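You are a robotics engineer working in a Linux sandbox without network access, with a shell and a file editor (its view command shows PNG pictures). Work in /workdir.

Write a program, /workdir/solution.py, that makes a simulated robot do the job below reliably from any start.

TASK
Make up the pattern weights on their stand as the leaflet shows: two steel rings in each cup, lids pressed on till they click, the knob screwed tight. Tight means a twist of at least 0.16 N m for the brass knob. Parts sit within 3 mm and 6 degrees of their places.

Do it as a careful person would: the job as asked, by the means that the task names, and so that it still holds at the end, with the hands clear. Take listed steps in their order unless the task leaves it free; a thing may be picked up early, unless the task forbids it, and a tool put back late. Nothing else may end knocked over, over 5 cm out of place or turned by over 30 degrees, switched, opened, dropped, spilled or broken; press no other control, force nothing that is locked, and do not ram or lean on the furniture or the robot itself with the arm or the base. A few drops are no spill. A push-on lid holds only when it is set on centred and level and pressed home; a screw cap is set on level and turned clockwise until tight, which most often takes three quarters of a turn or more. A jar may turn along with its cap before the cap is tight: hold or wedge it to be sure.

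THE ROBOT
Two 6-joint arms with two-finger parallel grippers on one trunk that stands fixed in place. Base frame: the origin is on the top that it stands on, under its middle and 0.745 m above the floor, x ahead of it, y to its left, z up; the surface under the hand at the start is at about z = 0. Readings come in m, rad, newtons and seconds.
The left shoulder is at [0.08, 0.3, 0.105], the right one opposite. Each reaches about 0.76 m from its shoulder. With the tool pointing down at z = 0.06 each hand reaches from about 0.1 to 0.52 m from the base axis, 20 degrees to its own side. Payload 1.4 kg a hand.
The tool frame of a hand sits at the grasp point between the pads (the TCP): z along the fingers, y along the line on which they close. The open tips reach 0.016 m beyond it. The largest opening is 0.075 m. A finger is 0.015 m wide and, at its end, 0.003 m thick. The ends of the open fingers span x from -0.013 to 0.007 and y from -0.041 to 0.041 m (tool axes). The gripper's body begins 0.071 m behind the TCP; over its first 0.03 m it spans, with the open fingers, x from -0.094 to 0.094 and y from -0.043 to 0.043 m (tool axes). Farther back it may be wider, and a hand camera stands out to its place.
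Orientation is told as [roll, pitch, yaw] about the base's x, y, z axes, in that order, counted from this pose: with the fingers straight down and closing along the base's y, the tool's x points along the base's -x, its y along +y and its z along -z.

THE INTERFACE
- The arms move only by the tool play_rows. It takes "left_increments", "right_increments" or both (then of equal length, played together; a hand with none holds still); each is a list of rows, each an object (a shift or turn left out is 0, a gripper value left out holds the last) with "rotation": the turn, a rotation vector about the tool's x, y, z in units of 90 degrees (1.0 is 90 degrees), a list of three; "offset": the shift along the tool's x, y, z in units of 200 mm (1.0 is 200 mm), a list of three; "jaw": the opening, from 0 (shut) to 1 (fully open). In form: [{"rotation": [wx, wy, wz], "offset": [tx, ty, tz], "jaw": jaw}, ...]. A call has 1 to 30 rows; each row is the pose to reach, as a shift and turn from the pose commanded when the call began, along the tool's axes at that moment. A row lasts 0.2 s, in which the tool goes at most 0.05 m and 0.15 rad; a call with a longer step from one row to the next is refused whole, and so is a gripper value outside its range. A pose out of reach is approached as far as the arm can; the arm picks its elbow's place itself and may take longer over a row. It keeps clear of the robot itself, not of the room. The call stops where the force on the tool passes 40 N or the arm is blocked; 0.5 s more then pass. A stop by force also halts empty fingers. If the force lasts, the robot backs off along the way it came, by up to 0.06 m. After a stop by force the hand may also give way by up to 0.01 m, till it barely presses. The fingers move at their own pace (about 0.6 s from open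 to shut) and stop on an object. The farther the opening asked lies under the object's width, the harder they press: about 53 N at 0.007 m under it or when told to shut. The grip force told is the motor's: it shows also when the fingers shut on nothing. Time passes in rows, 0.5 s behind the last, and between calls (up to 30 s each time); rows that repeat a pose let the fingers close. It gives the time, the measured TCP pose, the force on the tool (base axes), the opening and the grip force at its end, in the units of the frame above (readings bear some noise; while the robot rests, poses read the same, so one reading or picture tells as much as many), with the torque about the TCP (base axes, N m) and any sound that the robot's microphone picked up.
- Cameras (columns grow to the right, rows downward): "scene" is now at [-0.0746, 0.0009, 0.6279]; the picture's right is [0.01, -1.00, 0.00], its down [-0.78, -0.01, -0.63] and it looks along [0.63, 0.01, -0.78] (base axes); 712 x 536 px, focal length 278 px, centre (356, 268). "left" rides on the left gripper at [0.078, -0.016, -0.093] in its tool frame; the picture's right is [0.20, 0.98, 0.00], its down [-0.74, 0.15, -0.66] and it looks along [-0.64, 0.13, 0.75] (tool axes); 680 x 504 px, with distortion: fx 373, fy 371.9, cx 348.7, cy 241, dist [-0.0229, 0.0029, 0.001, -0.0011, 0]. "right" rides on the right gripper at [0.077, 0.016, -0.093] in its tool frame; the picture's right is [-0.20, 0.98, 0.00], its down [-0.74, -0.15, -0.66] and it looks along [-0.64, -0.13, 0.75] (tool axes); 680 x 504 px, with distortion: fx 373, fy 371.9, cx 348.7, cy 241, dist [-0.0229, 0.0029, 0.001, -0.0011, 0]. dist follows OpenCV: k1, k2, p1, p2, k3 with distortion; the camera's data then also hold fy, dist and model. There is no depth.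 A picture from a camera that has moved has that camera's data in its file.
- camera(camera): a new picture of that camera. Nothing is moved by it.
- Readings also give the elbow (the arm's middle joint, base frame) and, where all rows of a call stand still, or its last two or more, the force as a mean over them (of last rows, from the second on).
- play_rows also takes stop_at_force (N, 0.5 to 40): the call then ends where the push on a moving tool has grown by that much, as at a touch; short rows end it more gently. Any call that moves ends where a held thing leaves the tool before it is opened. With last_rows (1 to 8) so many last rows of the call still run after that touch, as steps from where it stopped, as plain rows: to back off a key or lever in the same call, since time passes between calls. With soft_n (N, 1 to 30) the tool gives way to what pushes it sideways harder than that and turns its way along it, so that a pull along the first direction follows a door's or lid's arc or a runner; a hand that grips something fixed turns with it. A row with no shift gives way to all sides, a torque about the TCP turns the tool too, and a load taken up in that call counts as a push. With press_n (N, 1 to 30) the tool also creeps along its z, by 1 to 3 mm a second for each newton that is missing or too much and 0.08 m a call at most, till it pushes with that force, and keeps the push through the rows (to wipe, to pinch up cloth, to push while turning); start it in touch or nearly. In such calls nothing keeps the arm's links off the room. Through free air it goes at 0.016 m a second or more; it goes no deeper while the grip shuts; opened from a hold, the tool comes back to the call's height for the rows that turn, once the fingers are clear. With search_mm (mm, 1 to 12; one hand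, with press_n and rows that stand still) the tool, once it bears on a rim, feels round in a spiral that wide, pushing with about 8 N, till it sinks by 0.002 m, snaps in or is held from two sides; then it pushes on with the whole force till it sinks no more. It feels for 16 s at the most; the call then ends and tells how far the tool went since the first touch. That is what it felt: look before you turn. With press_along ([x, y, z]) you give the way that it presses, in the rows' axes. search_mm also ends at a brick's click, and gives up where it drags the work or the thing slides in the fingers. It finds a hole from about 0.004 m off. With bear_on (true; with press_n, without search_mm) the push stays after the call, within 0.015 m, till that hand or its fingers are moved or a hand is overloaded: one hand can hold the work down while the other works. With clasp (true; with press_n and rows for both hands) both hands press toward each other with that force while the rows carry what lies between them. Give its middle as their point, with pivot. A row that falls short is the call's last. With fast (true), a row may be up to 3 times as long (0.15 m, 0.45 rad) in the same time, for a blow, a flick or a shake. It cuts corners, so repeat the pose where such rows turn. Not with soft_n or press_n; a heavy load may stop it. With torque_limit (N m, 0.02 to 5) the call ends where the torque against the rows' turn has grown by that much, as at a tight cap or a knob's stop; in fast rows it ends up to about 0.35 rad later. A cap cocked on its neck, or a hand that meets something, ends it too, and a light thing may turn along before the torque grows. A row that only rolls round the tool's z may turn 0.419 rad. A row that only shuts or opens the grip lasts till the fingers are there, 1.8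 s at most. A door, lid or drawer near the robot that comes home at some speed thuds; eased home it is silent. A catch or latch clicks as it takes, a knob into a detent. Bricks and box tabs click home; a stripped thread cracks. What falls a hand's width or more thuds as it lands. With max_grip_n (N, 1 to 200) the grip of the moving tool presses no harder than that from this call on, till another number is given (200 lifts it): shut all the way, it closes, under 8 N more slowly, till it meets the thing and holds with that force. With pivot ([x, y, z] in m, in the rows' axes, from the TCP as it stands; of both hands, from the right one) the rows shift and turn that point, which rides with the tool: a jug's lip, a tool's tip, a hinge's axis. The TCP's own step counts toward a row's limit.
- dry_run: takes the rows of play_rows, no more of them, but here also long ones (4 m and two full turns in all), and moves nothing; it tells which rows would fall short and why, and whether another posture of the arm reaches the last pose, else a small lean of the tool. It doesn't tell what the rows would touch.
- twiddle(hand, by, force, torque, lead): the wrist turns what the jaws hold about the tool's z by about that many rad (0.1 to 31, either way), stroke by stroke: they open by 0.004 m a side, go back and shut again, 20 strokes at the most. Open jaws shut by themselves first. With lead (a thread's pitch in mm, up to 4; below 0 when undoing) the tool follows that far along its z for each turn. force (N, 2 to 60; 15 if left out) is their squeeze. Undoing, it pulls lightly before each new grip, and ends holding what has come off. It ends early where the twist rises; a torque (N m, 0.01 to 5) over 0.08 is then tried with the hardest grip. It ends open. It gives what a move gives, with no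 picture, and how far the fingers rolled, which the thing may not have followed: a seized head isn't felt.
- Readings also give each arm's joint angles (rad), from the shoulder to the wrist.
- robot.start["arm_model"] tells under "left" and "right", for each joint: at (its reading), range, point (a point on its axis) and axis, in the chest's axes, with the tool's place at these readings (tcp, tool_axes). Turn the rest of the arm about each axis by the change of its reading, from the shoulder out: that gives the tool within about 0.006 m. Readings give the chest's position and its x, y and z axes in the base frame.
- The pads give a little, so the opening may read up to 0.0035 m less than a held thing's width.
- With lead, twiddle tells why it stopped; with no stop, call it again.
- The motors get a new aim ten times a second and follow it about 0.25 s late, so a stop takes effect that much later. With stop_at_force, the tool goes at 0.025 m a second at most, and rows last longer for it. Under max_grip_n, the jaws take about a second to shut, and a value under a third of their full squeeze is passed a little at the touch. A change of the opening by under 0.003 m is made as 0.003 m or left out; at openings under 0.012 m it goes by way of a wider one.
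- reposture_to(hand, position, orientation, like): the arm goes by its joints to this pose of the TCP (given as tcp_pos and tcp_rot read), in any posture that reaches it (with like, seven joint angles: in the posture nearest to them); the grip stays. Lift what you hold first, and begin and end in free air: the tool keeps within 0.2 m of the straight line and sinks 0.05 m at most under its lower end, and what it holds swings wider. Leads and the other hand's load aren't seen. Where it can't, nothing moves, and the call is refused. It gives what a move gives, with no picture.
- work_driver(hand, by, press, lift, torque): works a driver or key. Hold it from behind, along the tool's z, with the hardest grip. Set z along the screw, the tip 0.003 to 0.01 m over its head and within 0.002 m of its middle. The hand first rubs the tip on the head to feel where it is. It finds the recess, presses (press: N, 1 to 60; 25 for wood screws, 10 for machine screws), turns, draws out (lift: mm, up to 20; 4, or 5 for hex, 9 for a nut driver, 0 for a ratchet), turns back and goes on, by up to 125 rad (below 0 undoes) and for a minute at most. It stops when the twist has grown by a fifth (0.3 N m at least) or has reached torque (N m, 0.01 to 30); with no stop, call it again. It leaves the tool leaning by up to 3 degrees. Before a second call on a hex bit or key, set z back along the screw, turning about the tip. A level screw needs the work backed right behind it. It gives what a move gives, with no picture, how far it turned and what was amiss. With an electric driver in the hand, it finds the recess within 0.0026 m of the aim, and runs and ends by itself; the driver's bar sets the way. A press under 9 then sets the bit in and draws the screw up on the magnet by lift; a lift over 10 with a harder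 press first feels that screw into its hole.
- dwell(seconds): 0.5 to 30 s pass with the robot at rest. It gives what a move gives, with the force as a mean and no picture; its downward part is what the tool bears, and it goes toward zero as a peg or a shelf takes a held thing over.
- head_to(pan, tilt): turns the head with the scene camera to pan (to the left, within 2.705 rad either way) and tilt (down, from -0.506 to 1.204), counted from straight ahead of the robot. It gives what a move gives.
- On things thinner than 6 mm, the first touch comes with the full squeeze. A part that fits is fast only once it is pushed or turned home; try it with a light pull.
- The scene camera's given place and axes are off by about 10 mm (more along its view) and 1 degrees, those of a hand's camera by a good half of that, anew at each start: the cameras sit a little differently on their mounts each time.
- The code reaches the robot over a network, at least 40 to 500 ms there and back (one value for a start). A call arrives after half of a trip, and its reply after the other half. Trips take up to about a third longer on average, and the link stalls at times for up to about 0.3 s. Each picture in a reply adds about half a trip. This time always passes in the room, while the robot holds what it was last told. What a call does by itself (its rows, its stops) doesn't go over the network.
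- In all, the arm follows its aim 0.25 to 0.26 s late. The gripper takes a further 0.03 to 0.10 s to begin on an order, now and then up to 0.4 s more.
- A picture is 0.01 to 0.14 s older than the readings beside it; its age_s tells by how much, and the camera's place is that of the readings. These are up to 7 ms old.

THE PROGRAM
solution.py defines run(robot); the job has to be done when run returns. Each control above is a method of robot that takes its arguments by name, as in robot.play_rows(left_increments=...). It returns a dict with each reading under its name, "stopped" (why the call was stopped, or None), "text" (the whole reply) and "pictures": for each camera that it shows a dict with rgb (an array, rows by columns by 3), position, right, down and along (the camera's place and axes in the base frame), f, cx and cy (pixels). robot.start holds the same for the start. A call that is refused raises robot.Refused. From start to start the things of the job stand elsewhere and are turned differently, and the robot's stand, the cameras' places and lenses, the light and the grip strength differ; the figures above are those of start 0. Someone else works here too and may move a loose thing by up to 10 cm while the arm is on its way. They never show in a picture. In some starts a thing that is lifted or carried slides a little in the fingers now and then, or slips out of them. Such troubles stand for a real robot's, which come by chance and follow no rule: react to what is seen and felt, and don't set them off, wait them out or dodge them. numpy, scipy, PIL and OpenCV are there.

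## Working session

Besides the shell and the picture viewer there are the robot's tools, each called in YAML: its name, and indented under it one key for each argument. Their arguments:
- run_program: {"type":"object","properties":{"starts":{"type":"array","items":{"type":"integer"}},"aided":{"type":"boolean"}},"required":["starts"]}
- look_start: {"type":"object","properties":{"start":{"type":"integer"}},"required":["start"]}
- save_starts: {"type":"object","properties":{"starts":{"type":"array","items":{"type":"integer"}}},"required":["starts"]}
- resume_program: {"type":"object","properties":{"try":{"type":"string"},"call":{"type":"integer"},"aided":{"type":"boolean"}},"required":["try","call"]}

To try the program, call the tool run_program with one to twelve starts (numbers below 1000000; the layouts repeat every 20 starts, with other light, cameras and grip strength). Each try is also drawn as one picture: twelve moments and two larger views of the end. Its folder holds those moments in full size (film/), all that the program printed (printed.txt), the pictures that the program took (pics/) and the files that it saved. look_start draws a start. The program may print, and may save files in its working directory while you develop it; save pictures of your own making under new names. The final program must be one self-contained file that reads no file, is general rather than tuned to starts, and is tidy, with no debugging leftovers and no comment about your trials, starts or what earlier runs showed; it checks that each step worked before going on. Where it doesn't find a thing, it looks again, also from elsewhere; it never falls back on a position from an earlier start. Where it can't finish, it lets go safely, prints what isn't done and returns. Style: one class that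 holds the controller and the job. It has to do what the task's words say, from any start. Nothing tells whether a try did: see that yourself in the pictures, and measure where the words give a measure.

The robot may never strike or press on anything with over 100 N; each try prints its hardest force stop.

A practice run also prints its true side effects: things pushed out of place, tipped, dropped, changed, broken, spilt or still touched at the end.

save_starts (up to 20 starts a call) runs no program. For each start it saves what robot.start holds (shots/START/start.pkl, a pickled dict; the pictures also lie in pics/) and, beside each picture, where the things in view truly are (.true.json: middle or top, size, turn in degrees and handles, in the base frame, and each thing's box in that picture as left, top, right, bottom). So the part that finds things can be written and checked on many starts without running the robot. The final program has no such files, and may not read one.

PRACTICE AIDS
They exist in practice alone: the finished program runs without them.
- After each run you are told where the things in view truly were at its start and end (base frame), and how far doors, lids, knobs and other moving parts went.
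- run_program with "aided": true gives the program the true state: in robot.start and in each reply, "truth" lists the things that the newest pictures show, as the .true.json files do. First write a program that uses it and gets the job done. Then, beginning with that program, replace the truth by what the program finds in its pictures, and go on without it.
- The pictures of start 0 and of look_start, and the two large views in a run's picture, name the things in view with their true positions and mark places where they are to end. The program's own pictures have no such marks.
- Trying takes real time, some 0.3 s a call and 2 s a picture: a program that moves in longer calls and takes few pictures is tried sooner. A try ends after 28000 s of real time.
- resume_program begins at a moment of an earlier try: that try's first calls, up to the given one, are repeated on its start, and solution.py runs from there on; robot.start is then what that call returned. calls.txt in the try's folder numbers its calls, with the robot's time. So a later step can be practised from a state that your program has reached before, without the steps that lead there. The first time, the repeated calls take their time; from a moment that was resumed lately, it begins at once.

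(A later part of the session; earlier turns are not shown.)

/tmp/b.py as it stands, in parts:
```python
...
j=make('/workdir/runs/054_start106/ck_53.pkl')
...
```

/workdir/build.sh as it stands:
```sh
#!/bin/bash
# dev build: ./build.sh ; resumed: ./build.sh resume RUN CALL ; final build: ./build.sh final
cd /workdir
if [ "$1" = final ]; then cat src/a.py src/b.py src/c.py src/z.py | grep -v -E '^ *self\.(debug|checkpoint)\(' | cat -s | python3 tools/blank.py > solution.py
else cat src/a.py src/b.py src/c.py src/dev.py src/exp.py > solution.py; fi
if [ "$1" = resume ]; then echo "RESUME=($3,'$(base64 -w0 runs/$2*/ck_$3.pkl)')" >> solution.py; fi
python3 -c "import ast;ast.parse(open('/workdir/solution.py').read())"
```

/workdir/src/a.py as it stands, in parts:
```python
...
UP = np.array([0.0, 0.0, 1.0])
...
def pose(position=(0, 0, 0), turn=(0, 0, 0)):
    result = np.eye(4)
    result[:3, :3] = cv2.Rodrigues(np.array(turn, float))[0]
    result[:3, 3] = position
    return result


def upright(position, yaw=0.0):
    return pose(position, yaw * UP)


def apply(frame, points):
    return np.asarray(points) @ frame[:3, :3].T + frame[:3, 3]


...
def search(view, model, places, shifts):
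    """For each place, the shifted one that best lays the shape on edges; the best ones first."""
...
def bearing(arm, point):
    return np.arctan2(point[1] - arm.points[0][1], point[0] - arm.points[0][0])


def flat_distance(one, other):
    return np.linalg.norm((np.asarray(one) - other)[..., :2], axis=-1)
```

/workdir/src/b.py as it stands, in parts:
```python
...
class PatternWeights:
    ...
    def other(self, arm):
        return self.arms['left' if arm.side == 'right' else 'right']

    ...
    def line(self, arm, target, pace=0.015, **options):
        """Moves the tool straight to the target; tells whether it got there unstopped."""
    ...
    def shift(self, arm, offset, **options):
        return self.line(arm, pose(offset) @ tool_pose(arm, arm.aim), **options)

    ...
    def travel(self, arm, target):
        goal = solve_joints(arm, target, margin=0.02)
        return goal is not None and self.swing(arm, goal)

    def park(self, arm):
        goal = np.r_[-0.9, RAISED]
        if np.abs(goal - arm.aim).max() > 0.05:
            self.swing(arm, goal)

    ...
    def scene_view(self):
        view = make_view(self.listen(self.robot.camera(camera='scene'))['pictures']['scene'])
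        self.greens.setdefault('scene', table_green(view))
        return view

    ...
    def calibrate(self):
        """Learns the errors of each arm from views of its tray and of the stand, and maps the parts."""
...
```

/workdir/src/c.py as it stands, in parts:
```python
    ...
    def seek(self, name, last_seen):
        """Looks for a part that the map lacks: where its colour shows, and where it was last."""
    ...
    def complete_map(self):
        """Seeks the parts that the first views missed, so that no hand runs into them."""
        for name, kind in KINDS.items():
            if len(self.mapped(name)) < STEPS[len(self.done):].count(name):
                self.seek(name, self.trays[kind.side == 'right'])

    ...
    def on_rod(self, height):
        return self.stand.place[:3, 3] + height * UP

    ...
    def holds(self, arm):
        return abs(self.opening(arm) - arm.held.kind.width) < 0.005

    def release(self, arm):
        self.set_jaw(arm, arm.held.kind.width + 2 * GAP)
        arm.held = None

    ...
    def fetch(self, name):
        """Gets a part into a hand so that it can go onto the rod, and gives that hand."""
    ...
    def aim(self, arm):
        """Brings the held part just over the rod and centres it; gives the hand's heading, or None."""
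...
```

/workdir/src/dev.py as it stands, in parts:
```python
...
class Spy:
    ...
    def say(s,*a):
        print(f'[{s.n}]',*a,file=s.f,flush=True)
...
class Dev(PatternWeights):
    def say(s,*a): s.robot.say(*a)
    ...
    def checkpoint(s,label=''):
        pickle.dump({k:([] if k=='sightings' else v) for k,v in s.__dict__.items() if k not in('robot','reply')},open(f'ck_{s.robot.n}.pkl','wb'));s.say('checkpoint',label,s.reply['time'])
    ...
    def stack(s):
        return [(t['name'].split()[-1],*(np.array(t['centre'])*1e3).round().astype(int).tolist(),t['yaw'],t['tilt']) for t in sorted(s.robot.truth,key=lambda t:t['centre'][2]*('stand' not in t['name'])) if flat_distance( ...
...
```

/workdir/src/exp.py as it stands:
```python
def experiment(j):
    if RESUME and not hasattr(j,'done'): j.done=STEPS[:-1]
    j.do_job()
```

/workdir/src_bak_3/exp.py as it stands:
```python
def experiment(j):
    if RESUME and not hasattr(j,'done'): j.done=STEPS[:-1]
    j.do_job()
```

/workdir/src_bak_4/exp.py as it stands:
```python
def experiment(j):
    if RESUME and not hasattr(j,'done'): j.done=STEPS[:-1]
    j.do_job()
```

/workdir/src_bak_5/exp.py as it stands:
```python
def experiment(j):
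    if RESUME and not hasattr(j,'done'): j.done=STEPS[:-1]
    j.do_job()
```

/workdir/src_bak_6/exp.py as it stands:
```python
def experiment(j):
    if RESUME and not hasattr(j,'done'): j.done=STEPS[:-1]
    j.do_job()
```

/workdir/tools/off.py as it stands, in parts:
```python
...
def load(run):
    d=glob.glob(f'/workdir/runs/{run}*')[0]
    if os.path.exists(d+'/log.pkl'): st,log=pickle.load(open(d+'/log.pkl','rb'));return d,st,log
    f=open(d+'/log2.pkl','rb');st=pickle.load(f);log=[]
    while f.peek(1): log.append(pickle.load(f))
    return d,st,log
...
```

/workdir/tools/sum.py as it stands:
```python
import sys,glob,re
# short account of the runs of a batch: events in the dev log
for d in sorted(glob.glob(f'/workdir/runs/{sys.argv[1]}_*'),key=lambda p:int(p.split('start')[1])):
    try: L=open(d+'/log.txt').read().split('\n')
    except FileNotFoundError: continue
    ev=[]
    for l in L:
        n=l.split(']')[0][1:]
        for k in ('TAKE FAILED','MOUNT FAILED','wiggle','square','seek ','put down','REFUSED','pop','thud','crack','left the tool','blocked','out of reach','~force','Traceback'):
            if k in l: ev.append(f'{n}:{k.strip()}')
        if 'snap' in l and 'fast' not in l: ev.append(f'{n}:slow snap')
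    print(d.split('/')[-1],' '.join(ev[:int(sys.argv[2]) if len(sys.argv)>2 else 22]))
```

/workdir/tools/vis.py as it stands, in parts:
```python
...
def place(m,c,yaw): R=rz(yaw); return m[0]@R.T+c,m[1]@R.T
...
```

run_program:
  starts: [140,141,142,143,144,145,146,147,148,149]
  aided: true

```text
start 140: the program ran to its end; ended at 1757 s after 644 calls; force stops 0; side effects: none; picture: runs/062_start140/film.png
truly, at the start (base frame, m): weight stand middle [0.395, 0.078, 0.083], turned -102.0 degrees; weight cup middle [0.3, 0.301, 0.018], turned -101.0 degrees; steel ring middle [0.324, -0.131, 0.009], turned -91.0 degrees; steel ring middle [0.419, -0.133, 0.009], turned -91.0 degrees; weight cup middle [0.333, 0.482, 0.018], turned -101.0 degrees; steel ring middle [0.323, -0.203, 0.009], turned -91.0 degrees; steel ring middle [0.418, -0.205, 0.009], turned -91.0 degrees; weight cup middle [0.316, 0.391, 0.018], turned -101.0 degrees; steel ring middle [0.322, -0.275, 0.009], turned -91.0 degrees; steel ring middle [0.417, -0.277, 0.009], turned -91.0 degrees; ring pincushion middle [0.415, -0.346, 0.018], turned -91.0 degrees; weight lid middle [0.415, 0.373, 0.012], turned -101.0 degrees; weight lid middle [0.398, 0.282, 0.012], turned -101.0 degrees; weight lid middle [0.431, 0.463, 0.012], turned -101.0 degrees; brass knob middle [0.32, -0.344, 0.015], turned -91.0 degrees; ring tray middle [0.372, -0.237, 0.007], turned -91.0 degrees
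truly, at the end (base frame, m): weight stand middle [0.395, 0.078, 0.083], turned -102.0 degrees; weight cup middle [0.395, 0.079, 0.037], turned -161.0 degrees; weight cup middle [0.395, 0.078, 0.072], turned -163.0 degrees; weight cup middle [0.395, 0.078, 0.106], turned -163.0 degrees; ring pincushion middle [0.395, 0.079, 0.14], turned -37.0 degrees; weight lid middle [0.395, 0.079, 0.052], turned -160.0 degrees; weight lid middle [0.395, 0.078, 0.086], turned -104.0 degrees; weight lid middle [0.395, 0.078, 0.121], turned -163.0 degrees; brass knob middle [0.395, 0.078, 0.165], turned -32.0 degrees; cup tray middle [0.365, 0.382, 0.007], turned -101.0 degrees; ring tray middle [0.372, -0.237, 0.007], turned -91.0 degrees

start 141: the program ran to its end; ended at 1768 s after 595 calls; force stops 0; side effects: none; picture: runs/062_start141/film.png
truly, at the start (base frame, m): weight stand middle [0.356, -0.032, 0.083], turned -82.0 degrees; weight cup middle [0.345, 0.164, 0.018], turned -77.0 degrees; steel ring middle [0.325, -0.211, 0.009], turned -85.0 degrees; steel ring middle [0.42, -0.204, 0.009], turned -85.0 degrees; weight cup middle [0.304, 0.344, 0.018], turned -77.0 degrees; steel ring middle [0.331, -0.283, 0.009], turned -85.0 degrees; steel ring middle [0.426, -0.275, 0.009], turned -85.0 degrees; weight cup middle [0.324, 0.254, 0.018], turned -77.0 degrees; steel ring middle [0.337, -0.355, 0.009], turned -85.0 degrees; steel ring middle [0.431, -0.347, 0.009], turned -85.0 degrees; ring pincushion middle [0.437, -0.416, 0.018], turned -85.0 degrees; weight lid middle [0.422, 0.276, 0.012], turned -77.0 degrees; weight lid middle [0.442, 0.187, 0.012], turned -77.0 degrees; weight lid middle [0.401, 0.366, 0.012], turned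 -77.0 degrees; brass knob middle [0.342, -0.423, 0.015], turned -85.0 degrees; cup tray middle [0.373, 0.265, 0.007], turned -77.0 degrees
truly, at the end (base frame, m): weight stand middle [0.356, -0.032, 0.083], turned -82.0 degrees; weight cup middle [0.355, -0.032, 0.037], turned -82.0 degrees; weight cup middle [0.356, -0.032, 0.072], turned -82.0 degrees; weight cup middle [0.355, -0.032, 0.106], turned -140.0 degrees; ring pincushion middle [0.356, -0.032, 0.14], turned -26.0 degrees; weight lid middle [0.355, -0.032, 0.052], turned -142.0 degrees; weight lid middle [0.356, -0.032, 0.086], turned -142.0 degrees; weight lid middle [0.355, -0.032, 0.121], turned -140.0 degrees; brass knob middle [0.356, -0.032, 0.165], turned -19.0 degrees; ring tray middle [0.384, -0.312, 0.007], turned -85.0 degrees; cup tray middle [0.373, 0.265, 0.007], turned -77.0 degrees

start 142: the program ran to its end; ended at 1593 s after 577 calls; force stops 0; side effects: none; picture: runs/062_start142/film.png
truly, at the start (base frame, m): weight stand middle [0.324, 0.078, 0.083], turned -85.0 degrees; weight cup middle [0.236, 0.266, 0.018], turned -91.0 degrees; steel ring middle [0.295, -0.104, 0.009], turned -103.0 degrees; steel ring middle [0.388, -0.125, 0.009], turned -103.0 degrees; steel ring middle [0.279, -0.174, 0.009], turned -103.0 degrees; steel ring middle [0.372, -0.195, 0.009], turned -103.0 degrees; weight cup middle [0.238, 0.358, 0.018], turned -91.0 degrees; steel ring middle [0.263, -0.244, 0.009], turned -103.0 degrees; steel ring middle [0.356, -0.265, 0.009], turned -103.0 degrees; ring pincushion middle [0.34, -0.333, 0.018], turned -103.0 degrees; weight lid middle [0.338, 0.356, 0.012], turned -91.0 degrees; weight lid middle [0.336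, 0.264, 0.012], turned -91.0 degrees; weight lid middle [0.34, 0.448, 0.012], turned -91.0 degrees; brass knob middle [0.248, -0.312, 0.015], turned -103.0 degrees; ring tray middle [0.32, -0.217, 0.007], turned -103.0 degrees; cup tray middle [0.288, 0.357, 0.007], turned -91.0 degrees
truly, at the end (base frame, m): weight stand middle [0.324, 0.078, 0.083], turned -85.0 degrees; weight cup middle [0.323, 0.077, 0.037], turned 156.0 degrees; weight cup middle [0.324, 0.078, 0.072], turned 156.0 degrees; weight cup middle [0.324, 0.077, 0.106], turned 155.0 degrees; ring pincushion middle [0.324, 0.077, 0.14], turned -40.0 degrees; weight lid middle [0.323, 0.077, 0.052], turned 157.0 degrees; weight lid middle [0.324, 0.078, 0.086], turned -144.0 degrees; weight lid middle [0.324, 0.077, 0.121], turned -145.0 degrees; brass knob middle [0.324, 0.078, 0.165], turned -8.0 degrees; cup tray middle [0.288, 0.357, 0.007], turned -91.0 degrees; ring tray middle [0.321, -0.217, 0.007], turned -103.0 degrees

start 143: the program ran to its end; ended at 1644 s after 584 calls; force stops 0; side effects: none; picture: runs/062_start143/film.png
truly, at the start (base frame, m): weight stand middle [0.288, -0.018, 0.083], turned -95.0 degrees; weight cup middle [0.26, 0.169, 0.018], turned -91.0 degrees; steel ring middle [0.263, -0.229, 0.009], turned -86.0 degrees; steel ring middle [0.357, -0.222, 0.009], turned -86.0 degrees; weight cup middle [0.264, 0.353, 0.018], turned -91.0 degrees; steel ring middle [0.268, -0.301, 0.009], turned -86.0 degrees; steel ring middle [0.363, -0.293, 0.009], turned -86.0 degrees; weight cup middle [0.262, 0.261, 0.018], turned -91.0 degrees; steel ring middle [0.274, -0.372, 0.009], turned -86.0 degrees; steel ring middle [0.368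, -0.365, 0.009], turned -86.0 degrees; ring pincushion middle [0.374, -0.434, 0.018], turned -86.0 degrees; weight lid middle [0.362, 0.258, 0.012], turned -91.0 degrees; weight lid middle [0.36, 0.166, 0.012], turned -91.0 degrees; weight lid middle [0.364, 0.35, 0.012], turned -91.0 degrees; ring tray middle [0.32, -0.33, 0.007], turned -86.0 degrees; cup tray middle [0.312, 0.26, 0.007], turned -91.0 degrees
truly, at the end (base frame, m): weight stand middle [0.288, -0.018, 0.083], turned -95.0 degrees; weight cup middle [0.288, -0.018, 0.037], turned -155.0 degrees; weight cup middle [0.287, -0.019, 0.072], turned 144.0 degrees; weight cup middle [0.287, -0.018, 0.106], turned -95.0 degrees; ring pincushion middle [0.287, -0.019, 0.14], turned -12.0 degrees; weight lid middle [0.288, -0.018, 0.052], turned -155.0 degrees; weight lid middle [0.287, -0.019, 0.086], turned -156.0 degrees; weight lid middle [0.287, -0.018, 0.121], turned -156.0 degrees; brass knob middle [0.288, -0.018, 0.165], turned -2.0 degrees; ring tray middle [0.321, -0.329, 0.007], turned -86.0 degrees; cup tray middle [0.312, 0.26, 0.007], turned -91.0 degrees

start 144: the program ran to its end; ended at 1659 s after 580 calls; force stops 0; side effects: none; picture: runs/062_start144/film.png
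truly, at the start (base frame, m): weight stand middle [0.359, 0.072, 0.083], turned -91.0 degrees; weight cup middle [0.279, 0.299, 0.018], turned -105.0 degrees; steel ring middle [0.29, -0.105, 0.009], turned -88.0 degrees; steel ring middle [0.385, -0.102, 0.009], turned -88.0 degrees; weight cup middle [0.326, 0.477, 0.018], turned -105.0 degrees; steel ring middle [0.293, -0.177, 0.009], turned -88.0 degrees; steel ring middle [0.388, -0.174, 0.009], turned -88.0 degrees; weight cup middle [0.302, 0.388, 0.018], turned -105.0 degrees; steel ring middle [0.295, -0.249, 0.009], turned -88.0 degrees; steel ring middle [0.39, -0.246, 0.009], turned -88.0 degrees; ring pincushion middle [0.393, -0.315, 0.018], turned -88.0 degrees; weight lid middle [0.399, 0.363, 0.012], turned -105.0 degrees; weight lid middle [0.376, 0.274, 0.012], turned -105.0 degrees; weight lid middle [0.423, 0.452, 0.012], turned -105.0 degrees; brass knob middle [0.298, -0.318, 0.015], turned -88.0 degrees; cup tray middle [0.351, 0.375, 0.007], turned -105.0 degrees
truly, at the end (base frame, m): weight stand middle [0.359, 0.072, 0.083], turned -91.0 degrees; weight cup middle [0.359, 0.072, 0.037], turned 150.0 degrees; weight cup middle [0.359, 0.071, 0.072], turned 150.0 degrees; weight cup middle [0.359, 0.072, 0.106], turned 148.0 degrees; ring pincushion middle [0.36, 0.072, 0.14], turned -29.0 degrees; weight lid middle [0.359, 0.072, 0.052], turned 150.0 degrees; weight lid middle [0.359, 0.071, 0.086], turned -150.0 degrees; weight lid middle [0.359, 0.072, 0.121], turned 148.0 degrees; brass knob middle [0.359, 0.072, 0.165], turned -14.0 degrees; cup tray middle [0.351, 0.375, 0.007], turned -105.0 degrees; ring tray middle [0.344, -0.208, 0.007], turned -88.0 degrees

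start 145: the program ran to its end; ended at 1670 s after 591 calls; force stops 0; side effects: none; picture: runs/062_start145/film.png
truly, at the start (base frame, m): weight stand middle [0.387, 0.086, 0.083], turned -78.0 degrees; weight cup middle [0.294, 0.295, 0.018], turned -82.0 degrees; steel ring middle [0.282, -0.138, 0.009], turned -80.0 degrees; steel ring middle [0.375, -0.121, 0.009], turned -80.0 degrees; steel ring middle [0.295, -0.209, 0.009], turned -80.0 degrees; steel ring middle [0.388, -0.191, 0.009], turned -80.0 degrees; weight cup middle [0.282, 0.386, 0.018], turned -82.0 degrees; steel ring middle [0.308, -0.279, 0.009], turned -80.0 degrees; steel ring middle [0.401, -0.262, 0.009], turned -80.0 degrees; ring pincushion middle [0.414, -0.33, 0.018], turned -80.0 degrees; weight lid middle [0.381, 0.4, 0.012], turned -82.0 degrees; weight lid middle [0.393, 0.308, 0.012], turned -82.0 degrees; weight lid middle [0.368, 0.491, 0.012], turned -82.0 degrees; brass knob middle [0.32, -0.347, 0.015], turned -80.0 degrees; ring tray middle [0.35, -0.232, 0.007], turned -80.0 degrees; cup tray middle [0.331, 0.393, 0.007], turned -82.0 degrees
truly, at the end (base frame, m): weight stand middle [0.387, 0.086, 0.083], turned -78.0 degrees; weight cup middle [0.387, 0.086, 0.037], turned -78.0 degrees; weight cup middle [0.386, 0.086, 0.072], turned 162.0 degrees; weight cup middle [0.386, 0.086, 0.106], turned 161.0 degrees; ring pincushion middle [0.387, 0.085, 0.14], turned -25.0 degrees; weight lid middle [0.387, 0.086, 0.052], turned -138.0 degrees; weight lid middle [0.386, 0.086, 0.086], turned -138.0 degrees; weight lid middle [0.386, 0.086, 0.121], turned -139.0 degrees; brass knob middle [0.387, 0.086, 0.165], turned -24.0 degrees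; cup tray middle [0.331, 0.393, 0.007], turned -82.0 degrees; ring tray middle [0.35, -0.232, 0.007], turned -80.0 degrees

start 146: the program ran to its end; ended at 1504 s after 568 calls; force stops 0; side effects: none; picture: runs/062_start146/film.png
truly, at the start (base frame, m): weight stand middle [0.248, -0.024, 0.083], turned -94.0 degrees; weight cup middle [0.198, 0.165, 0.018], turned -94.0 degrees; steel ring middle [0.234, -0.193, 0.009], turned -99.0 degrees; steel ring middle [0.328, -0.209, 0.009], turned -99.0 degrees; weight cup middle [0.212, 0.349, 0.018], turned -94.0 degrees; steel ring middle [0.223, -0.264, 0.009], turned -99.0 degrees; steel ring middle [0.317, -0.28, 0.009], turned -99.0 degrees; weight cup middle [0.205, 0.257, 0.018], turned -94.0 degrees; steel ring middle [0.211, -0.335, 0.009], turned -99.0 degrees; steel ring middle [0.305, -0.351, 0.009], turned -99.0 degrees; ring pincushion middle [0.294, -0.419, 0.018], turned -99.0 degrees; weight lid middle [0.305, 0.249, 0.012], turned -94.0 degrees; weight lid middle [0.298, 0.158, 0.012], turned -94.0 degrees; weight lid middle [0.312, 0.341, 0.012], turned -94.0 degrees; ring tray middle [0.267, -0.305, 0.007], turned -99.0 degrees; cup tray middle [0.255, 0.253, 0.007], turned -94.0 degrees
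truly, at the end (base frame, m): weight stand middle [0.248, -0.024, 0.083], turned -94.0 degrees; weight cup middle [0.248, -0.025, 0.037], turned -154.0 degrees; weight cup middle [0.249, -0.024, 0.072], turned -94.0 degrees; weight cup middle [0.248, -0.025, 0.106], turned 146.0 degrees; ring pincushion middle [0.248, -0.025, 0.14], turned -18.0 degrees; weight lid middle [0.248, -0.025, 0.052], turned -154.0 degrees; weight lid middle [0.249, -0.024, 0.086], turned -154.0 degrees; weight lid middle [0.248, -0.025, 0.121], turned -154.0 degrees; brass knob middle [0.248, -0.024, 0.165], turned 37.0 degrees; ring tray middle [0.267, -0.305, 0.007], turned -99.0 degrees; cup tray middle [0.255, 0.253, 0.007], turned -94.0 degrees

start 147: the program ran to its end; ended at 1512 s after 576 calls; force stops 0; side effects: none; picture: runs/062_start147/film.png
truly, at the start (base frame, m): weight stand middle [0.36, -0.006, 0.083], turned -84.0 degrees; weight cup middle [0.289, 0.191, 0.018], turned -93.0 degrees; steel ring middle [0.3, -0.196, 0.009], turned -89.0 degrees; steel ring middle [0.395, -0.194, 0.009], turned -89.0 degrees; weight cup middle [0.299, 0.375, 0.018], turned -93.0 degrees; steel ring middle [0.301, -0.268, 0.009], turned -89.0 degrees; steel ring middle [0.396, -0.266, 0.009], turned -89.0 degrees; weight cup middle [0.294, 0.283, 0.018], turned -93.0 degrees; steel ring middle [0.303, -0.34, 0.009], turned -89.0 degrees; steel ring middle [0.398, -0.338, 0.009], turned -89.0 degrees; ring pincushion middle [0.399, -0.407, 0.018], turned -89.0 degrees; weight lid middle [0.394, 0.277, 0.012], turned -93.0 degrees; weight lid middle [0.389, 0.185, 0.012], turned -93.0 degrees; weight lid middle [0.399, 0.369, 0.012], turned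 -93.0 degrees; brass knob middle [0.304, -0.409, 0.015], turned -89.0 degrees; cup tray middle [0.344, 0.28, 0.007], turned -93.0 degrees
truly, at the end (base frame, m): weight stand middle [0.36, -0.006, 0.083], turned -84.0 degrees; weight cup middle [0.36, -0.005, 0.037], turned -144.0 degrees; weight cup middle [0.359, -0.006, 0.072], turned 156.0 degrees; weight cup middle [0.36, -0.006, 0.106], turned -84.0 degrees; ring pincushion middle [0.359, -0.006, 0.14], turned -27.0 degrees; weight lid middle [0.36, -0.005, 0.052], turned -145.0 degrees; weight lid middle [0.359, -0.006, 0.086], turned -144.0 degrees; weight lid middle [0.36, -0.006, 0.121], turned -144.0 degrees; brass knob middle [0.36, -0.006, 0.165], turned -21.0 degrees; cup tray middle [0.344, 0.28, 0.007], turned -93.0 degrees; ring tray middle [0.352, -0.299, 0.007], turned -89.0 degrees

start 148: the program ran to its end; ended at 1762 s after 630 calls; force stops 0; side effects: none; picture: runs/062_start148/film.png
truly, at the start (base frame, m): weight stand middle [0.388, 0.019, 0.083], turned -105.0 degrees; weight cup middle [0.343, 0.237, 0.018], turned -79.0 degrees; steel ring middle [0.298, -0.173, 0.009], turned -92.0 degrees; steel ring middle [0.393, -0.176, 0.009], turned -92.0 degrees; weight cup middle [0.307, 0.417, 0.018], turned -79.0 degrees; steel ring middle [0.295, -0.244, 0.009], turned -92.0 degrees; steel ring middle [0.39, -0.248, 0.009], turned -92.0 degrees; weight cup middle [0.325, 0.327, 0.018], turned -79.0 degrees; steel ring middle [0.292, -0.316, 0.009], turned -92.0 degrees; steel ring middle [0.387, -0.32, 0.009], turned -92.0 degrees; ring pincushion middle [0.385, -0.389, 0.018], turned -92.0 degrees; weight lid middle [0.423, 0.347, 0.012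], turned -79.0 degrees; weight lid middle [0.441, 0.256, 0.012], turned -79.0 degrees; weight lid middle [0.405, 0.437, 0.012], turned -79.0 degrees; brass knob middle [0.29, -0.385, 0.015], turned -92.0 degrees; cup tray middle [0.374, 0.337, 0.007], turned -79.0 degrees
truly, at the end (base frame, m): weight stand middle [0.388, 0.019, 0.083], turned -105.0 degrees; weight cup middle [0.388, 0.02, 0.037], turned -105.0 degrees; weight cup middle [0.388, 0.019, 0.072], turned -105.0 degrees; weight cup middle [0.388, 0.019, 0.106], turned -105.0 degrees; ring pincushion middle [0.388, 0.019, 0.14], turned -27.0 degrees; weight lid middle [0.388, 0.02, 0.052], turned -105.0 degrees; weight lid middle [0.388, 0.019, 0.086], turned -105.0 degrees; weight lid middle [0.388, 0.019, 0.121], turned -105.0 degrees; brass knob middle [0.388, 0.019, 0.165], turned -19.0 degrees; cup tray middle [0.374, 0.337, 0.007], turned -79.0 degrees; ring tray middle [0.344, -0.279, 0.007], turned -92.0 degrees

start 149: the program ran to its end; ended at 1632 s after 624 calls; force stops 0; side effects: none; picture: runs/062_start149/film.png
truly, at the start (base frame, m): weight stand middle [0.34, -0.034, 0.083], turned -97.0 degrees; weight cup middle [0.272, 0.156, 0.018], turned -75.0 degrees; steel ring middle [0.264, -0.208, 0.009], turned -102.0 degrees; steel ring middle [0.357, -0.228, 0.009], turned -102.0 degrees; weight cup middle [0.224, 0.334, 0.018], turned -75.0 degrees; steel ring middle [0.25, -0.279, 0.009], turned -102.0 degrees; steel ring middle [0.343, -0.298, 0.009], turned -102.0 degrees; weight cup middle [0.248, 0.245, 0.018], turned -75.0 degrees; steel ring middle [0.235, -0.349, 0.009], turned -102.0 degrees; steel ring middle [0.328, -0.369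, 0.009], turned -102.0 degrees; ring pincushion middle [0.314, -0.436, 0.018], turned -102.0 degrees; weight lid middle [0.345, 0.271, 0.012], turned -75.0 degrees; weight lid middle [0.369, 0.182, 0.012], turned -75.0 degrees; weight lid middle [0.321, 0.36, 0.012], turned -75.0 degrees; cup tray middle [0.296, 0.258, 0.007], turned -75.0 degrees; ring tray middle [0.292, -0.321, 0.007], turned -102.0 degrees
truly, at the end (base frame, m): weight stand middle [0.34, -0.035, 0.083], turned -98.0 degrees; weight cup middle [0.34, -0.035, 0.037], turned -157.0 degrees; weight cup middle [0.34, -0.034, 0.072], turned 141.0 degrees; weight cup middle [0.339, -0.034, 0.106], turned -157.0 degrees; ring pincushion middle [0.34, -0.035, 0.14], turned -30.0 degrees; weight lid middle [0.34, -0.035, 0.052], turned -158.0 degrees; weight lid middle [0.34, -0.034, 0.086], turned -159.0 degrees; weight lid middle [0.339, -0.034, 0.121], turned -97.0 degrees; brass knob middle [0.34, -0.035, 0.165], turned 7.0 degrees; ring tray middle [0.293, -0.321, 0.007], turned -102.0 degrees; cup tray middle [0.296, 0.258, 0.007], turned -75.0 degrees
```

```bash
cd /workdir; python3 tools/sum.py 062 30
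```

```text
062_start140 73:wiggle
062_start141 
062_start142 
062_start143 304:square
062_start144 576:out of reach
062_start145 172:wiggle 287:TAKE FAILED 290:seek
062_start146 
062_start147 
062_start148 123:left the tool 123:MOUNT FAILED 126:seek
062_start149 440:TAKE FAILED 443:seek 616:left the tool
```

```bash
cd /workdir; cat > tools/slips.py <<'E'
import glob,re
n=0
for d in sorted(glob.glob('/workdir/runs/0[4-9]*_start*')):
    try: L=open(d+'/log.txt').read().split('\n')
    except FileNotFoundError: continue
    n+=any('calibrated' in l for l in L)
    cur=None
    for i,l in enumerate(L):
        m=re.search(r'fetch (.*?) (left|right) \[(.*?)\]',l)
        if m: cur=m
        if 'left the tool' in l and 'fast' not in l:
            nxt=[x for x in L[i:i+40] if ' fetch ' in x][:1];sk=[x for x in L[i:i+12] if ' seek ' in x][:1]
            kind='MOUNT' if any('MOUNT F' in x for x in L[i:i+4]) else 'take'
            print(d.split('/')[-1],l.split(']')[0]+']',kind,cur and cur.group(1),cur and cur.group(3),'|',re.findall(r'\[(.*?)\]',sk[0])[1] if sk else '','->',re.findall(r'\[(.*?)\]',nxt[0])[1] if nxt else None, 'thud' if any('thud' in x for x in L[i:i+3]) else '')
print(n,'whole runs')
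E
python3 tools/slips.py
```

```text
044_start0 [527] take knob  325.5 -346.3    5.  |  -> None 
044_start6 [349] take ring  215.2 -337.1    5.  |  215.2 -337.1    5.8 ->  229.3 -262.8    3.5 
045_start14 [183] take wooden cup 264.6 354.1   5.  | 264.4 355.2   5.2 -> 262.8 349.6   5.4 
045_start14 [271] take ring  276. -222.    5. |  274.4 -222.2    6.5 ->  270.5 -224.5    5.4 
045_start7 [90] take ring  299.7 -197.1    5.  |  299.2 -196.9    6.  ->  305.9 -341.5    2.7 
046_start16 [133] take ring  319.5 -228.7    5.  |  318.4 -229.2    5.7 ->  301.4 -372.     5.3 
047_start24 [516] MOUNT knob  299.8 -320.2    5.  |  358.1 -225.9  129.6 ->  277.2 -181.1    4.2 
047_start33 [444] take ring  387.3 -212.6    5.  |  386.5 -214.9    6.  ->  384.3 -214.     2.9 
047_start7 [487] take knob  304.  -410.7    5.  |  305.2 -410.5    4.  ->  303.5 -412.1    3.7 
048_start24 [516] MOUNT knob  299.8 -320.2    5.  |  353.6 -237.8  124.9 ->  304.8 -325.1    5.4 
051_start44 [89] take ring  288.4 -105.7    5.  |  287.9 -105.9    6.5 ->  291.1 -177.6    5.8 
051_start46 [219] MOUNT ring  241.7 -191.5    5.5 |  285.  -210.3  137.  ->  266.3 -205.6    5.3 thud
052_start54 [391] MOUNT ring  361.6 -372.1    5.  |  359.3 -354.3  189.8 ->  362.  -358.3    5.1 thud
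052_start58 [552] take knob  317.9 -361.9    2.1 |  313.7 -357.9    6.  ->  288.7 -375.9    6.9 
052_start70 [281] take ring  376.4 -184.     3.4 |  374.1 -185.2    4.4 ->  389.2 -113.6    2.1 
056_start0 [582] take knob  324.6 -346.7    5.  |  323.7 -346.2    7.9 ->  320.2 -330.7    2.4 
056_start2 [49] take None None |  -> None 
056_start2 [181] take ring  277.6 -177.     5.  |  277.8 -176.1    6.  ->  262.2 -246.9    5.2 
056_start2 [202] MOUNT ring  262.2 -246.9    5.2 | 293.2 -93.  144.5 ->  287.9 -132.4    3.8 
056_start2 [368] MOUNT ring  370.4 -197.2    3.5 | 292.4  31.4 199.2 -> 346.7 -36.4  -0.2 thud
056_start6 [143] take ring  318.8 -280.4    5.  |  318.8 -279.5    5.3 ->  331.4 -209.6    3.7 
060_start129 [353] take ring  250.3 -279.8    5.  |  251.2 -278.7    5.5 ->  330.5 -368.4    4.3 
061_start131 [559] take knob  363.8 -226.9    3.4 |  362.3 -227.4    5.3 ->  338.7 -240.4    4.  
061_start133 [254] take ring  398.3 -142.1    5.  |  398.3 -143.     5.4 -> 414.6 -71.8   2.8 
061_start135 [468] MOUNT knob  342.6 -348.2    5.  |  404.4 -257.8  127.6 ->  382.9 -292.9    4.  
062_start148 [123] MOUNT ring  296.9 -246.8    5.  |  330.  -192.9  114.7 ->  309.  -224.8    4.6 
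103 whole runs
```

```bash
cd /workdir; python3 - <<'E'
import pickle
f=open('runs/062_start141/log2.pkl','rb');st=pickle.load(f)
for t in st['truth']:
    if 'tray' in t['name'] or 'stand' in t['name']: print(t)
E
cat > src/exp_drop.py <<'E'
def experiment(j):
    j.calibrate();j.complete_map()
    tray=[t for t in j.robot.truths if t['name']=='ring tray'][0];T=upright([*tray['centre'][:2],0],np.radians(tray['yaw']));half=np.array(tray['size'][:2])/2
    near=min((apply(T,[s*(half[0]-.003),0,0]) for s in (1,-1)),key=lambda p:flat_distance(p,j.on_rod(0)));out=(near-T[:3,3])/np.linalg.norm(near-T[:3,3])
    S=j.stand.place;way=min((S[:3,0],-S[:3,0]),key=lambda w:w[1])
    home=[t.place[:3,3].copy() for t in j.mapped('ring')]
    def rings(): return [(*(np.array(t['centre'])*1e3).round().astype(int).tolist(),t['tilt']) for t in j.robot.truth if t['name']=='steel ring' and min(flat_distance(h,t['centre']) for h in home)>.008]
    def other_ring(): return max(home,key=lambda p:p[1])
    scen=[('rim in',lambda:near-.008*out),('base',lambda:j.on_rod(.018)+.06*way),('overlap',lambda:other_ring()+[.008,.024,0.008]),('rim out',lambda:near+.010*out),('base edge',lambda:j.on_rod(.018)+.102*way)]
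    k=int(round(abs(tray['yaw'])))%5;scen=scen[k:]+scen[:k];arm=None
    mapped=j.mapped
    for label,where in scen:
        if arm is None:
            j.__dict__.pop('mapped',None)
            j.things=[t for t in j.things if t.name!='ring' or min(flat_distance(h,t.place[:3,3]) for h in home)<.008]
            arm=j.fetch('ring');home=[h for h in home if flat_distance(h,arm.held.origin[:3,3])>.02]
        p=where();p[2]+=.035
        tool=upright(p,bearing(arm,p)+np.pi/2)@np.linalg.inv(arm.held.in_hand)
        j.park(j.other(arm));j.travel(arm,pose(.12*UP)@tool);j.line(arm,tool);j.release(arm);j.shift(arm,.12*UP);j.park(arm);j.scene_view()
        j.say('SCENARIO',label,p*1e3,rings());j.checkpoint(label)
        old=list(j.things);j.mapped=lambda name:[t for t in mapped(name) if name!='ring' or min(flat_distance(h,t.place[:3,3]) for h in home)>.012]
        try:
            j.seek('ring',p)
            if not j.mapped('ring'): raise RuntimeError('not found')
            arm=j.fetch('ring');h=j.aim(arm)
            j.say('RESULT',label,'ok' if h is not None else 'no aim',j.stack()[-1:])
            if not j.holds(arm): j.release(arm);arm=None
        except RuntimeError as e:
            j.say('RESULT',label,'FAILED',e);arm=None
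E
cp src/exp_drop.py src/exp.py; ./build.sh
```

```text
{'name': 'weight stand', 'centre': [0.356, -0.032, 0.083], 'size': [0.19, 0.13, 0.165], 'yaw': -82.0, 'tilt': 0, 'foot_top_z': [0.0, 0.165]}
{'name': 'cup tray', 'centre': [0.373, 0.265, 0.007], 'size': [0.3, 0.22, 0.013], 'yaw': -77.0, 'tilt': 0, 'foot_top_z': [0.0, 0.013]}
```

run_program:
  starts: [0,1,2,7,8]
  aided: true

```text
start 0: the program ran to its end; ended at 532 s after 212 calls; force stops 0; side effects: none; picture: runs/063_start0/film.png
truly, at the start (base frame, m): weight stand middle [0.395, 0.078, 0.083], turned -102.0 degrees; weight cup middle [0.3, 0.301, 0.018], turned -101.0 degrees; steel ring middle [0.324, -0.131, 0.009], turned -91.0 degrees; steel ring middle [0.419, -0.133, 0.009], turned -91.0 degrees; weight cup middle [0.333, 0.482, 0.018], turned -101.0 degrees; steel ring middle [0.323, -0.203, 0.009], turned -91.0 degrees; steel ring middle [0.418, -0.205, 0.009], turned -91.0 degrees; weight cup middle [0.316, 0.391, 0.018], turned -101.0 degrees; steel ring middle [0.322, -0.275, 0.009], turned -91.0 degrees; steel ring middle [0.417, -0.277, 0.009], turned -91.0 degrees; ring pincushion middle [0.415, -0.346, 0.018], turned -91.0 degrees; weight lid middle [0.415, 0.373, 0.012], turned -101.0 degrees; weight lid middle [0.398, 0.282, 0.012], turned -101.0 degrees; weight lid middle [0.431, 0.463, 0.012], turned -101.0 degrees; brass knob middle [0.32, -0.344, 0.015], turned -91.0 degrees; ring tray middle [0.372, -0.237, 0.007], turned -91.0 degrees
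truly, at the end (base frame, m): weight stand middle [0.395, 0.078, 0.083], turned -102.0 degrees; weight cup middle [0.3, 0.301, 0.018], turned -101.0 degrees; steel ring middle [0.323, -0.131, 0.009], turned -89.0 degrees; steel ring middle [0.419, -0.134, 0.009], turned -91.0 degrees; weight cup middle [0.333, 0.482, 0.018], turned -101.0 degrees; steel ring middle [0.371, -0.078, 0.012], turned -69.0 degrees; steel ring middle [0.418, -0.206, 0.009], turned -91.0 degrees; weight cup middle [0.316, 0.391, 0.018], turned -101.0 degrees; steel ring middle [0.378, 0.019, 0.028], turned -51.0 degrees; steel ring middle [0.417, -0.278, 0.009], turned -91.0 degrees; ring pincushion middle [0.416, -0.347, 0.018], turned -91.0 degrees; weight lid middle [0.415, 0.373, 0.012], turned -101.0 degrees; weight lid middle [0.398, 0.282, 0.012], turned -101.0 degrees; weight lid middle [0.431, 0.463, 0.012], turned -101.0 degrees; brass knob middle [0.321, -0.345, 0.015], turned -91.0 degrees; cup tray middle [0.365, 0.382, 0.007], turned -101.0 degrees
.py", line 1879, in experiment
    j.say('SCENARIO',label,p*1e3,rings());j.checkpoint(label)
                                          ~~~~~~~~~~~~^^^^^^^
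  File "solution.py", line 1803, in checkpoint
    pickle.dump({k:([] if k=='sightings' else v) for k,v in s.__dict__.items() if k not in('robot','reply')},open(f'ck_{s.robot.n}.pkl','wb'));s.say('checkpoint',label,s.reply['time'])
    ~~~~~~~~~~~^^^^^^^^^^^^^^^^^^^^^^^^^^^^^^^^^^^^^^^^^^^^^^^^^^^^^^^^^^^^^^^^^^^^^^^^^^^^^^^^^^^^^^^^^^^^^^^^^^^^^^^^^^^^^^^^^^^^^^^^^^^^^^^
AttributeError: Can't get local object 'experiment.<locals>.<lambda>'

start 1: the program ran to its end; ended at 742 s after 297 calls; force stops 0; side effects: none; picture: runs/063_start1/film.png
truly, at the start (base frame, m): weight stand middle [0.356, -0.032, 0.083], turned -82.0 degrees; weight cup middle [0.345, 0.164, 0.018], turned -77.0 degrees; steel ring middle [0.325, -0.211, 0.009], turned -85.0 degrees; steel ring middle [0.42, -0.204, 0.009], turned -85.0 degrees; weight cup middle [0.304, 0.344, 0.018], turned -77.0 degrees; steel ring middle [0.331, -0.283, 0.009], turned -85.0 degrees; steel ring middle [0.426, -0.275, 0.009], turned -85.0 degrees; weight cup middle [0.324, 0.254, 0.018], turned -77.0 degrees; steel ring middle [0.337, -0.355, 0.009], turned -85.0 degrees; steel ring middle [0.431, -0.347, 0.009], turned -85.0 degrees; ring pincushion middle [0.437, -0.416, 0.018], turned -85.0 degrees; weight lid middle [0.422, 0.276, 0.012], turned -77.0 degrees; weight lid middle [0.442, 0.187, 0.012], turned -77.0 degrees; weight lid middle [0.401, 0.366, 0.012], turned -77.0 degrees; brass knob middle [0.342, -0.423, 0.015], turned -85.0 degrees; cup tray middle [0.373, 0.265, 0.007], turned -77.0 degrees
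truly, at the end (base frame, m): weight stand middle [0.356, -0.032, 0.083], turned -82.0 degrees; weight cup middle [0.369, 0.184, 0.018], turned -72.0 degrees; steel ring middle [0.377, -0.185, 0.013], turned -79.0 degrees; steel ring middle [0.42, -0.203, 0.009], turned -85.0 degrees; weight cup middle [0.304, 0.344, 0.018], turned -77.0 degrees; steel ring middle [0.368, -0.09, 0.028], turned -50.0 degrees; steel ring middle [0.426, -0.275, 0.009], turned -85.0 degrees; weight cup middle [0.324, 0.254, 0.018], turned -77.0 degrees; steel ring middle [0.374, -0.148, 0.015], turned -76.0 degrees; steel ring middle [0.431, -0.347, 0.009], turned -85.0 degrees; ring pincushion middle [0.437, -0.416, 0.018], turned -85.0 degrees; weight lid middle [0.422, 0.276, 0.012], turned -77.0 degrees; weight lid middle [0.442, 0.187, 0.012], turned -77.0 degrees; weight lid middle [0.401, 0.366, 0.012], turned -77.0 degrees; brass knob middle [0.342, -0.423, 0.015], turned -85.0 degrees; ring tray middle [0.384, -0.312, 0.007], turned -85.0 degrees
.py", line 1879, in experiment
    j.say('SCENARIO',label,p*1e3,rings());j.checkpoint(label)
                                          ~~~~~~~~~~~~^^^^^^^
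  File "solution.py", line 1803, in checkpoint
    pickle.dump({k:([] if k=='sightings' else v) for k,v in s.__dict__.items() if k not in('robot','reply')},open(f'ck_{s.robot.n}.pkl','wb'));s.say('checkpoint',label,s.reply['time'])
    ~~~~~~~~~~~^^^^^^^^^^^^^^^^^^^^^^^^^^^^^^^^^^^^^^^^^^^^^^^^^^^^^^^^^^^^^^^^^^^^^^^^^^^^^^^^^^^^^^^^^^^^^^^^^^^^^^^^^^^^^^^^^^^^^^^^^^^^^^^
AttributeError: Can't get local object 'experiment.<locals>.<lambda>'

start 2: the program ran to its end; ended at 1628 s after 561 calls; force stops 0; side effects: none; picture: runs/063_start2/film.png
truly, at the start (base frame, m): weight stand middle [0.324, 0.078, 0.083], turned -85.0 degrees; weight cup middle [0.236, 0.266, 0.018], turned -91.0 degrees; steel ring middle [0.295, -0.104, 0.009], turned -103.0 degrees; steel ring middle [0.388, -0.125, 0.009], turned -103.0 degrees; steel ring middle [0.279, -0.174, 0.009], turned -103.0 degrees; steel ring middle [0.372, -0.195, 0.009], turned -103.0 degrees; weight cup middle [0.238, 0.358, 0.018], turned -91.0 degrees; steel ring middle [0.263, -0.244, 0.009], turned -103.0 degrees; steel ring middle [0.356, -0.265, 0.009], turned -103.0 degrees; ring pincushion middle [0.34, -0.333, 0.018], turned -103.0 degrees; weight lid middle [0.338, 0.356, 0.012], turned -91.0 degrees; weight lid middle [0.336, 0.264, 0.012], turned -91.0 degrees; weight lid middle [0.34, 0.448, 0.012], turned -91.0 degrees; brass knob middle [0.248, -0.312, 0.015], turned -103.0 degrees; ring tray middle [0.32, -0.217, 0.007], turned -103.0 degrees; cup tray middle [0.288, 0.357, 0.007], turned -91.0 degrees
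truly, at the end (base frame, m): weight stand middle [0.324, 0.078, 0.083], turned -85.0 degrees; weight cup middle [0.236, 0.266, 0.018], turned -91.0 degrees; steel ring middle [0.358, -0.058, 0.012], turned -101.0 degrees; steel ring middle [0.365, -0.238, 0.015], turned -121.0 degrees; weight cup middle [0.24, 0.45, 0.018], turned -91.0 degrees; steel ring middle [0.329, -0.039, 0.013], turned 99.0 degrees; steel ring middle [0.331, 0.019, 0.028], turned -72.0 degrees; weight cup middle [0.238, 0.358, 0.018], turned -91.0 degrees; steel ring middle [0.34, -0.092, 0.017], turned -48.0 degrees; steel ring middle [0.356, -0.265, 0.009], turned -103.0 degrees; ring pincushion middle [0.341, -0.333, 0.018], turned -103.0 degrees; weight lid middle [0.338, 0.356, 0.012], turned -91.0 degrees; weight lid middle [0.336, 0.264, 0.012], turned -91.0 degrees; weight lid middle [0.34, 0.448, 0.012], turned -91.0 degrees; brass knob middle [0.248, -0.312, 0.015], turned -103.0 degrees; cup tray middle [0.288, 0.357, 0.007], turned -91.0 degrees

start 7: the program ran to its end; ended at 552 s after 212 calls; force stops 0; side effects: none; picture: runs/063_start7/film.png
truly, at the start (base frame, m): weight stand middle [0.36, -0.006, 0.083], turned -84.0 degrees; weight cup middle [0.289, 0.191, 0.018], turned -93.0 degrees; steel ring middle [0.3, -0.196, 0.009], turned -89.0 degrees; steel ring middle [0.395, -0.194, 0.009], turned -89.0 degrees; weight cup middle [0.299, 0.375, 0.018], turned -93.0 degrees; steel ring middle [0.301, -0.268, 0.009], turned -89.0 degrees; steel ring middle [0.396, -0.266, 0.009], turned -89.0 degrees; weight cup middle [0.294, 0.283, 0.018], turned -93.0 degrees; steel ring middle [0.303, -0.34, 0.009], turned -89.0 degrees;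 steel ring middle [0.398, -0.338, 0.009], turned -89.0 degrees; ring pincushion middle [0.399, -0.407, 0.018], turned -89.0 degrees; weight lid middle [0.394, 0.277, 0.012], turned -93.0 degrees; weight lid middle [0.389, 0.185, 0.012], turned -93.0 degrees; weight lid middle [0.399, 0.369, 0.012], turned -93.0 degrees; brass knob middle [0.304, -0.409, 0.015], turned -89.0 degrees; cup tray middle [0.344, 0.28, 0.007], turned -93.0 degrees
truly, at the end (base frame, m): weight stand middle [0.36, -0.005, 0.083], turned -84.0 degrees; weight cup middle [0.289, 0.191, 0.018], turned -93.0 degrees; steel ring middle [0.366, -0.063, 0.028], turned 46.0 degrees; steel ring middle [0.395, -0.194, 0.009], turned -89.0 degrees; weight cup middle [0.299, 0.375, 0.018], turned -93.0 degrees; steel ring middle [0.353, -0.169, 0.014], turned -49.0 degrees; steel ring middle [0.397, -0.266, 0.009], turned -89.0 degrees; weight cup middle [0.294, 0.283, 0.018], turned -93.0 degrees; steel ring middle [0.303, -0.34, 0.009], turned -89.0 degrees; steel ring middle [0.398, -0.338, 0.009], turned -89.0 degrees; ring pincushion middle [0.399, -0.407, 0.018], turned -89.0 degrees; weight lid middle [0.394, 0.277, 0.012], turned -93.0 degrees; weight lid middle [0.389, 0.185, 0.012], turned -93.0 degrees; weight lid middle [0.399, 0.369, 0.012], turned -93.0 degrees; brass knob middle [0.304, -0.409, 0.015], turned -89.0 degrees; cup tray middle [0.344, 0.28, 0.007], turned -93.0 degrees
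.py", line 1879, in experiment
    j.say('SCENARIO',label,p*1e3,rings());j.checkpoint(label)
                                          ~~~~~~~~~~~~^^^^^^^
  File "solution.py", line 1803, in checkpoint
    pickle.dump({k:([] if k=='sightings' else v) for k,v in s.__dict__.items() if k not in('robot','reply')},open(f'ck_{s.robot.n}.pkl','wb'));s.say('checkpoint',label,s.reply['time'])
    ~~~~~~~~~~~^^^^^^^^^^^^^^^^^^^^^^^^^^^^^^^^^^^^^^^^^^^^^^^^^^^^^^^^^^^^^^^^^^^^^^^^^^^^^^^^^^^^^^^^^^^^^^^^^^^^^^^^^^^^^^^^^^^^^^^^^^^^^^^
AttributeError: Can't get local object 'experiment.<locals>.<lambda>'

start 8: the program ran to its end; ended at 311 s after 110 calls; force stops 0; side effects: none; picture: runs/063_start8/film.png
truly, at the start (base frame, m): weight stand middle [0.388, 0.019, 0.083], turned -105.0 degrees; weight cup middle [0.343, 0.237, 0.018], turned -79.0 degrees; steel ring middle [0.298, -0.173, 0.009], turned -92.0 degrees; steel ring middle [0.393, -0.176, 0.009], turned -92.0 degrees; weight cup middle [0.307, 0.417, 0.018], turned -79.0 degrees; steel ring middle [0.295, -0.244, 0.009], turned -92.0 degrees; steel ring middle [0.39, -0.248, 0.009], turned -92.0 degrees; weight cup middle [0.325, 0.327, 0.018], turned -79.0 degrees; steel ring middle [0.292, -0.316, 0.009], turned -92.0 degrees; steel ring middle [0.387, -0.32, 0.009], turned -92.0 degrees; ring pincushion middle [0.385, -0.389, 0.018], turned -92.0 degrees; weight lid middle [0.423, 0.347, 0.012], turned -79.0 degrees; weight lid middle [0.441, 0.256, 0.012], turned -79.0 degrees; weight lid middle [0.405, 0.437, 0.012], turned -79.0 degrees; brass knob middle [0.29, -0.385, 0.015], turned -92.0 degrees; cup tray middle [0.374, 0.337, 0.007], turned -79.0 degrees
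truly, at the end (base frame, m): weight stand middle [0.388, 0.019, 0.083], turned -105.0 degrees; weight cup middle [0.343, 0.237, 0.018], turned -79.0 degrees; steel ring middle [0.35, -0.119, 0.012], turned -79.0 degrees; steel ring middle [0.393, -0.176, 0.009], turned -92.0 degrees; weight cup middle [0.307, 0.417, 0.018], turned -79.0 degrees; steel ring middle [0.295, -0.245, 0.009], turned -92.0 degrees; steel ring middle [0.39, -0.248, 0.009], turned -92.0 degrees; weight cup middle [0.325, 0.327, 0.018], turned -79.0 degrees; steel ring middle [0.292, -0.316, 0.009], turned -92.0 degrees; steel ring middle [0.387, -0.32, 0.009], turned -92.0 degrees; ring pincushion middle [0.385, -0.389, 0.018], turned -92.0 degrees; weight lid middle [0.423, 0.347, 0.012], turned -79.0 degrees; weight lid middle [0.441, 0.256, 0.012], turned -79.0 degrees; weight lid middle [0.405, 0.437, 0.012], turned -79.0 degrees; brass knob middle [0.29, -0.385, 0.015], turned -92.0 degrees; cup tray middle [0.374, 0.337, 0.007], turned -79.0 degrees
.py", line 1879, in experiment
    j.say('SCENARIO',label,p*1e3,rings());j.checkpoint(label)
                                          ~~~~~~~~~~~~^^^^^^^
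  File "solution.py", line 1803, in checkpoint
    pickle.dump({k:([] if k=='sightings' else v) for k,v in s.__dict__.items() if k not in('robot','reply')},open(f'ck_{s.robot.n}.pkl','wb'));s.say('checkpoint',label,s.reply['time'])
    ~~~~~~~~~~~^^^^^^^^^^^^^^^^^^^^^^^^^^^^^^^^^^^^^^^^^^^^^^^^^^^^^^^^^^^^^^^^^^^^^^^^^^^^^^^^^^^^^^^^^^^^^^^^^^^^^^^^^^^^^^^^^^^^^^^^^^^^^^^
AttributeError: Can't get local object 'experiment.<locals>.<lambda>'
```

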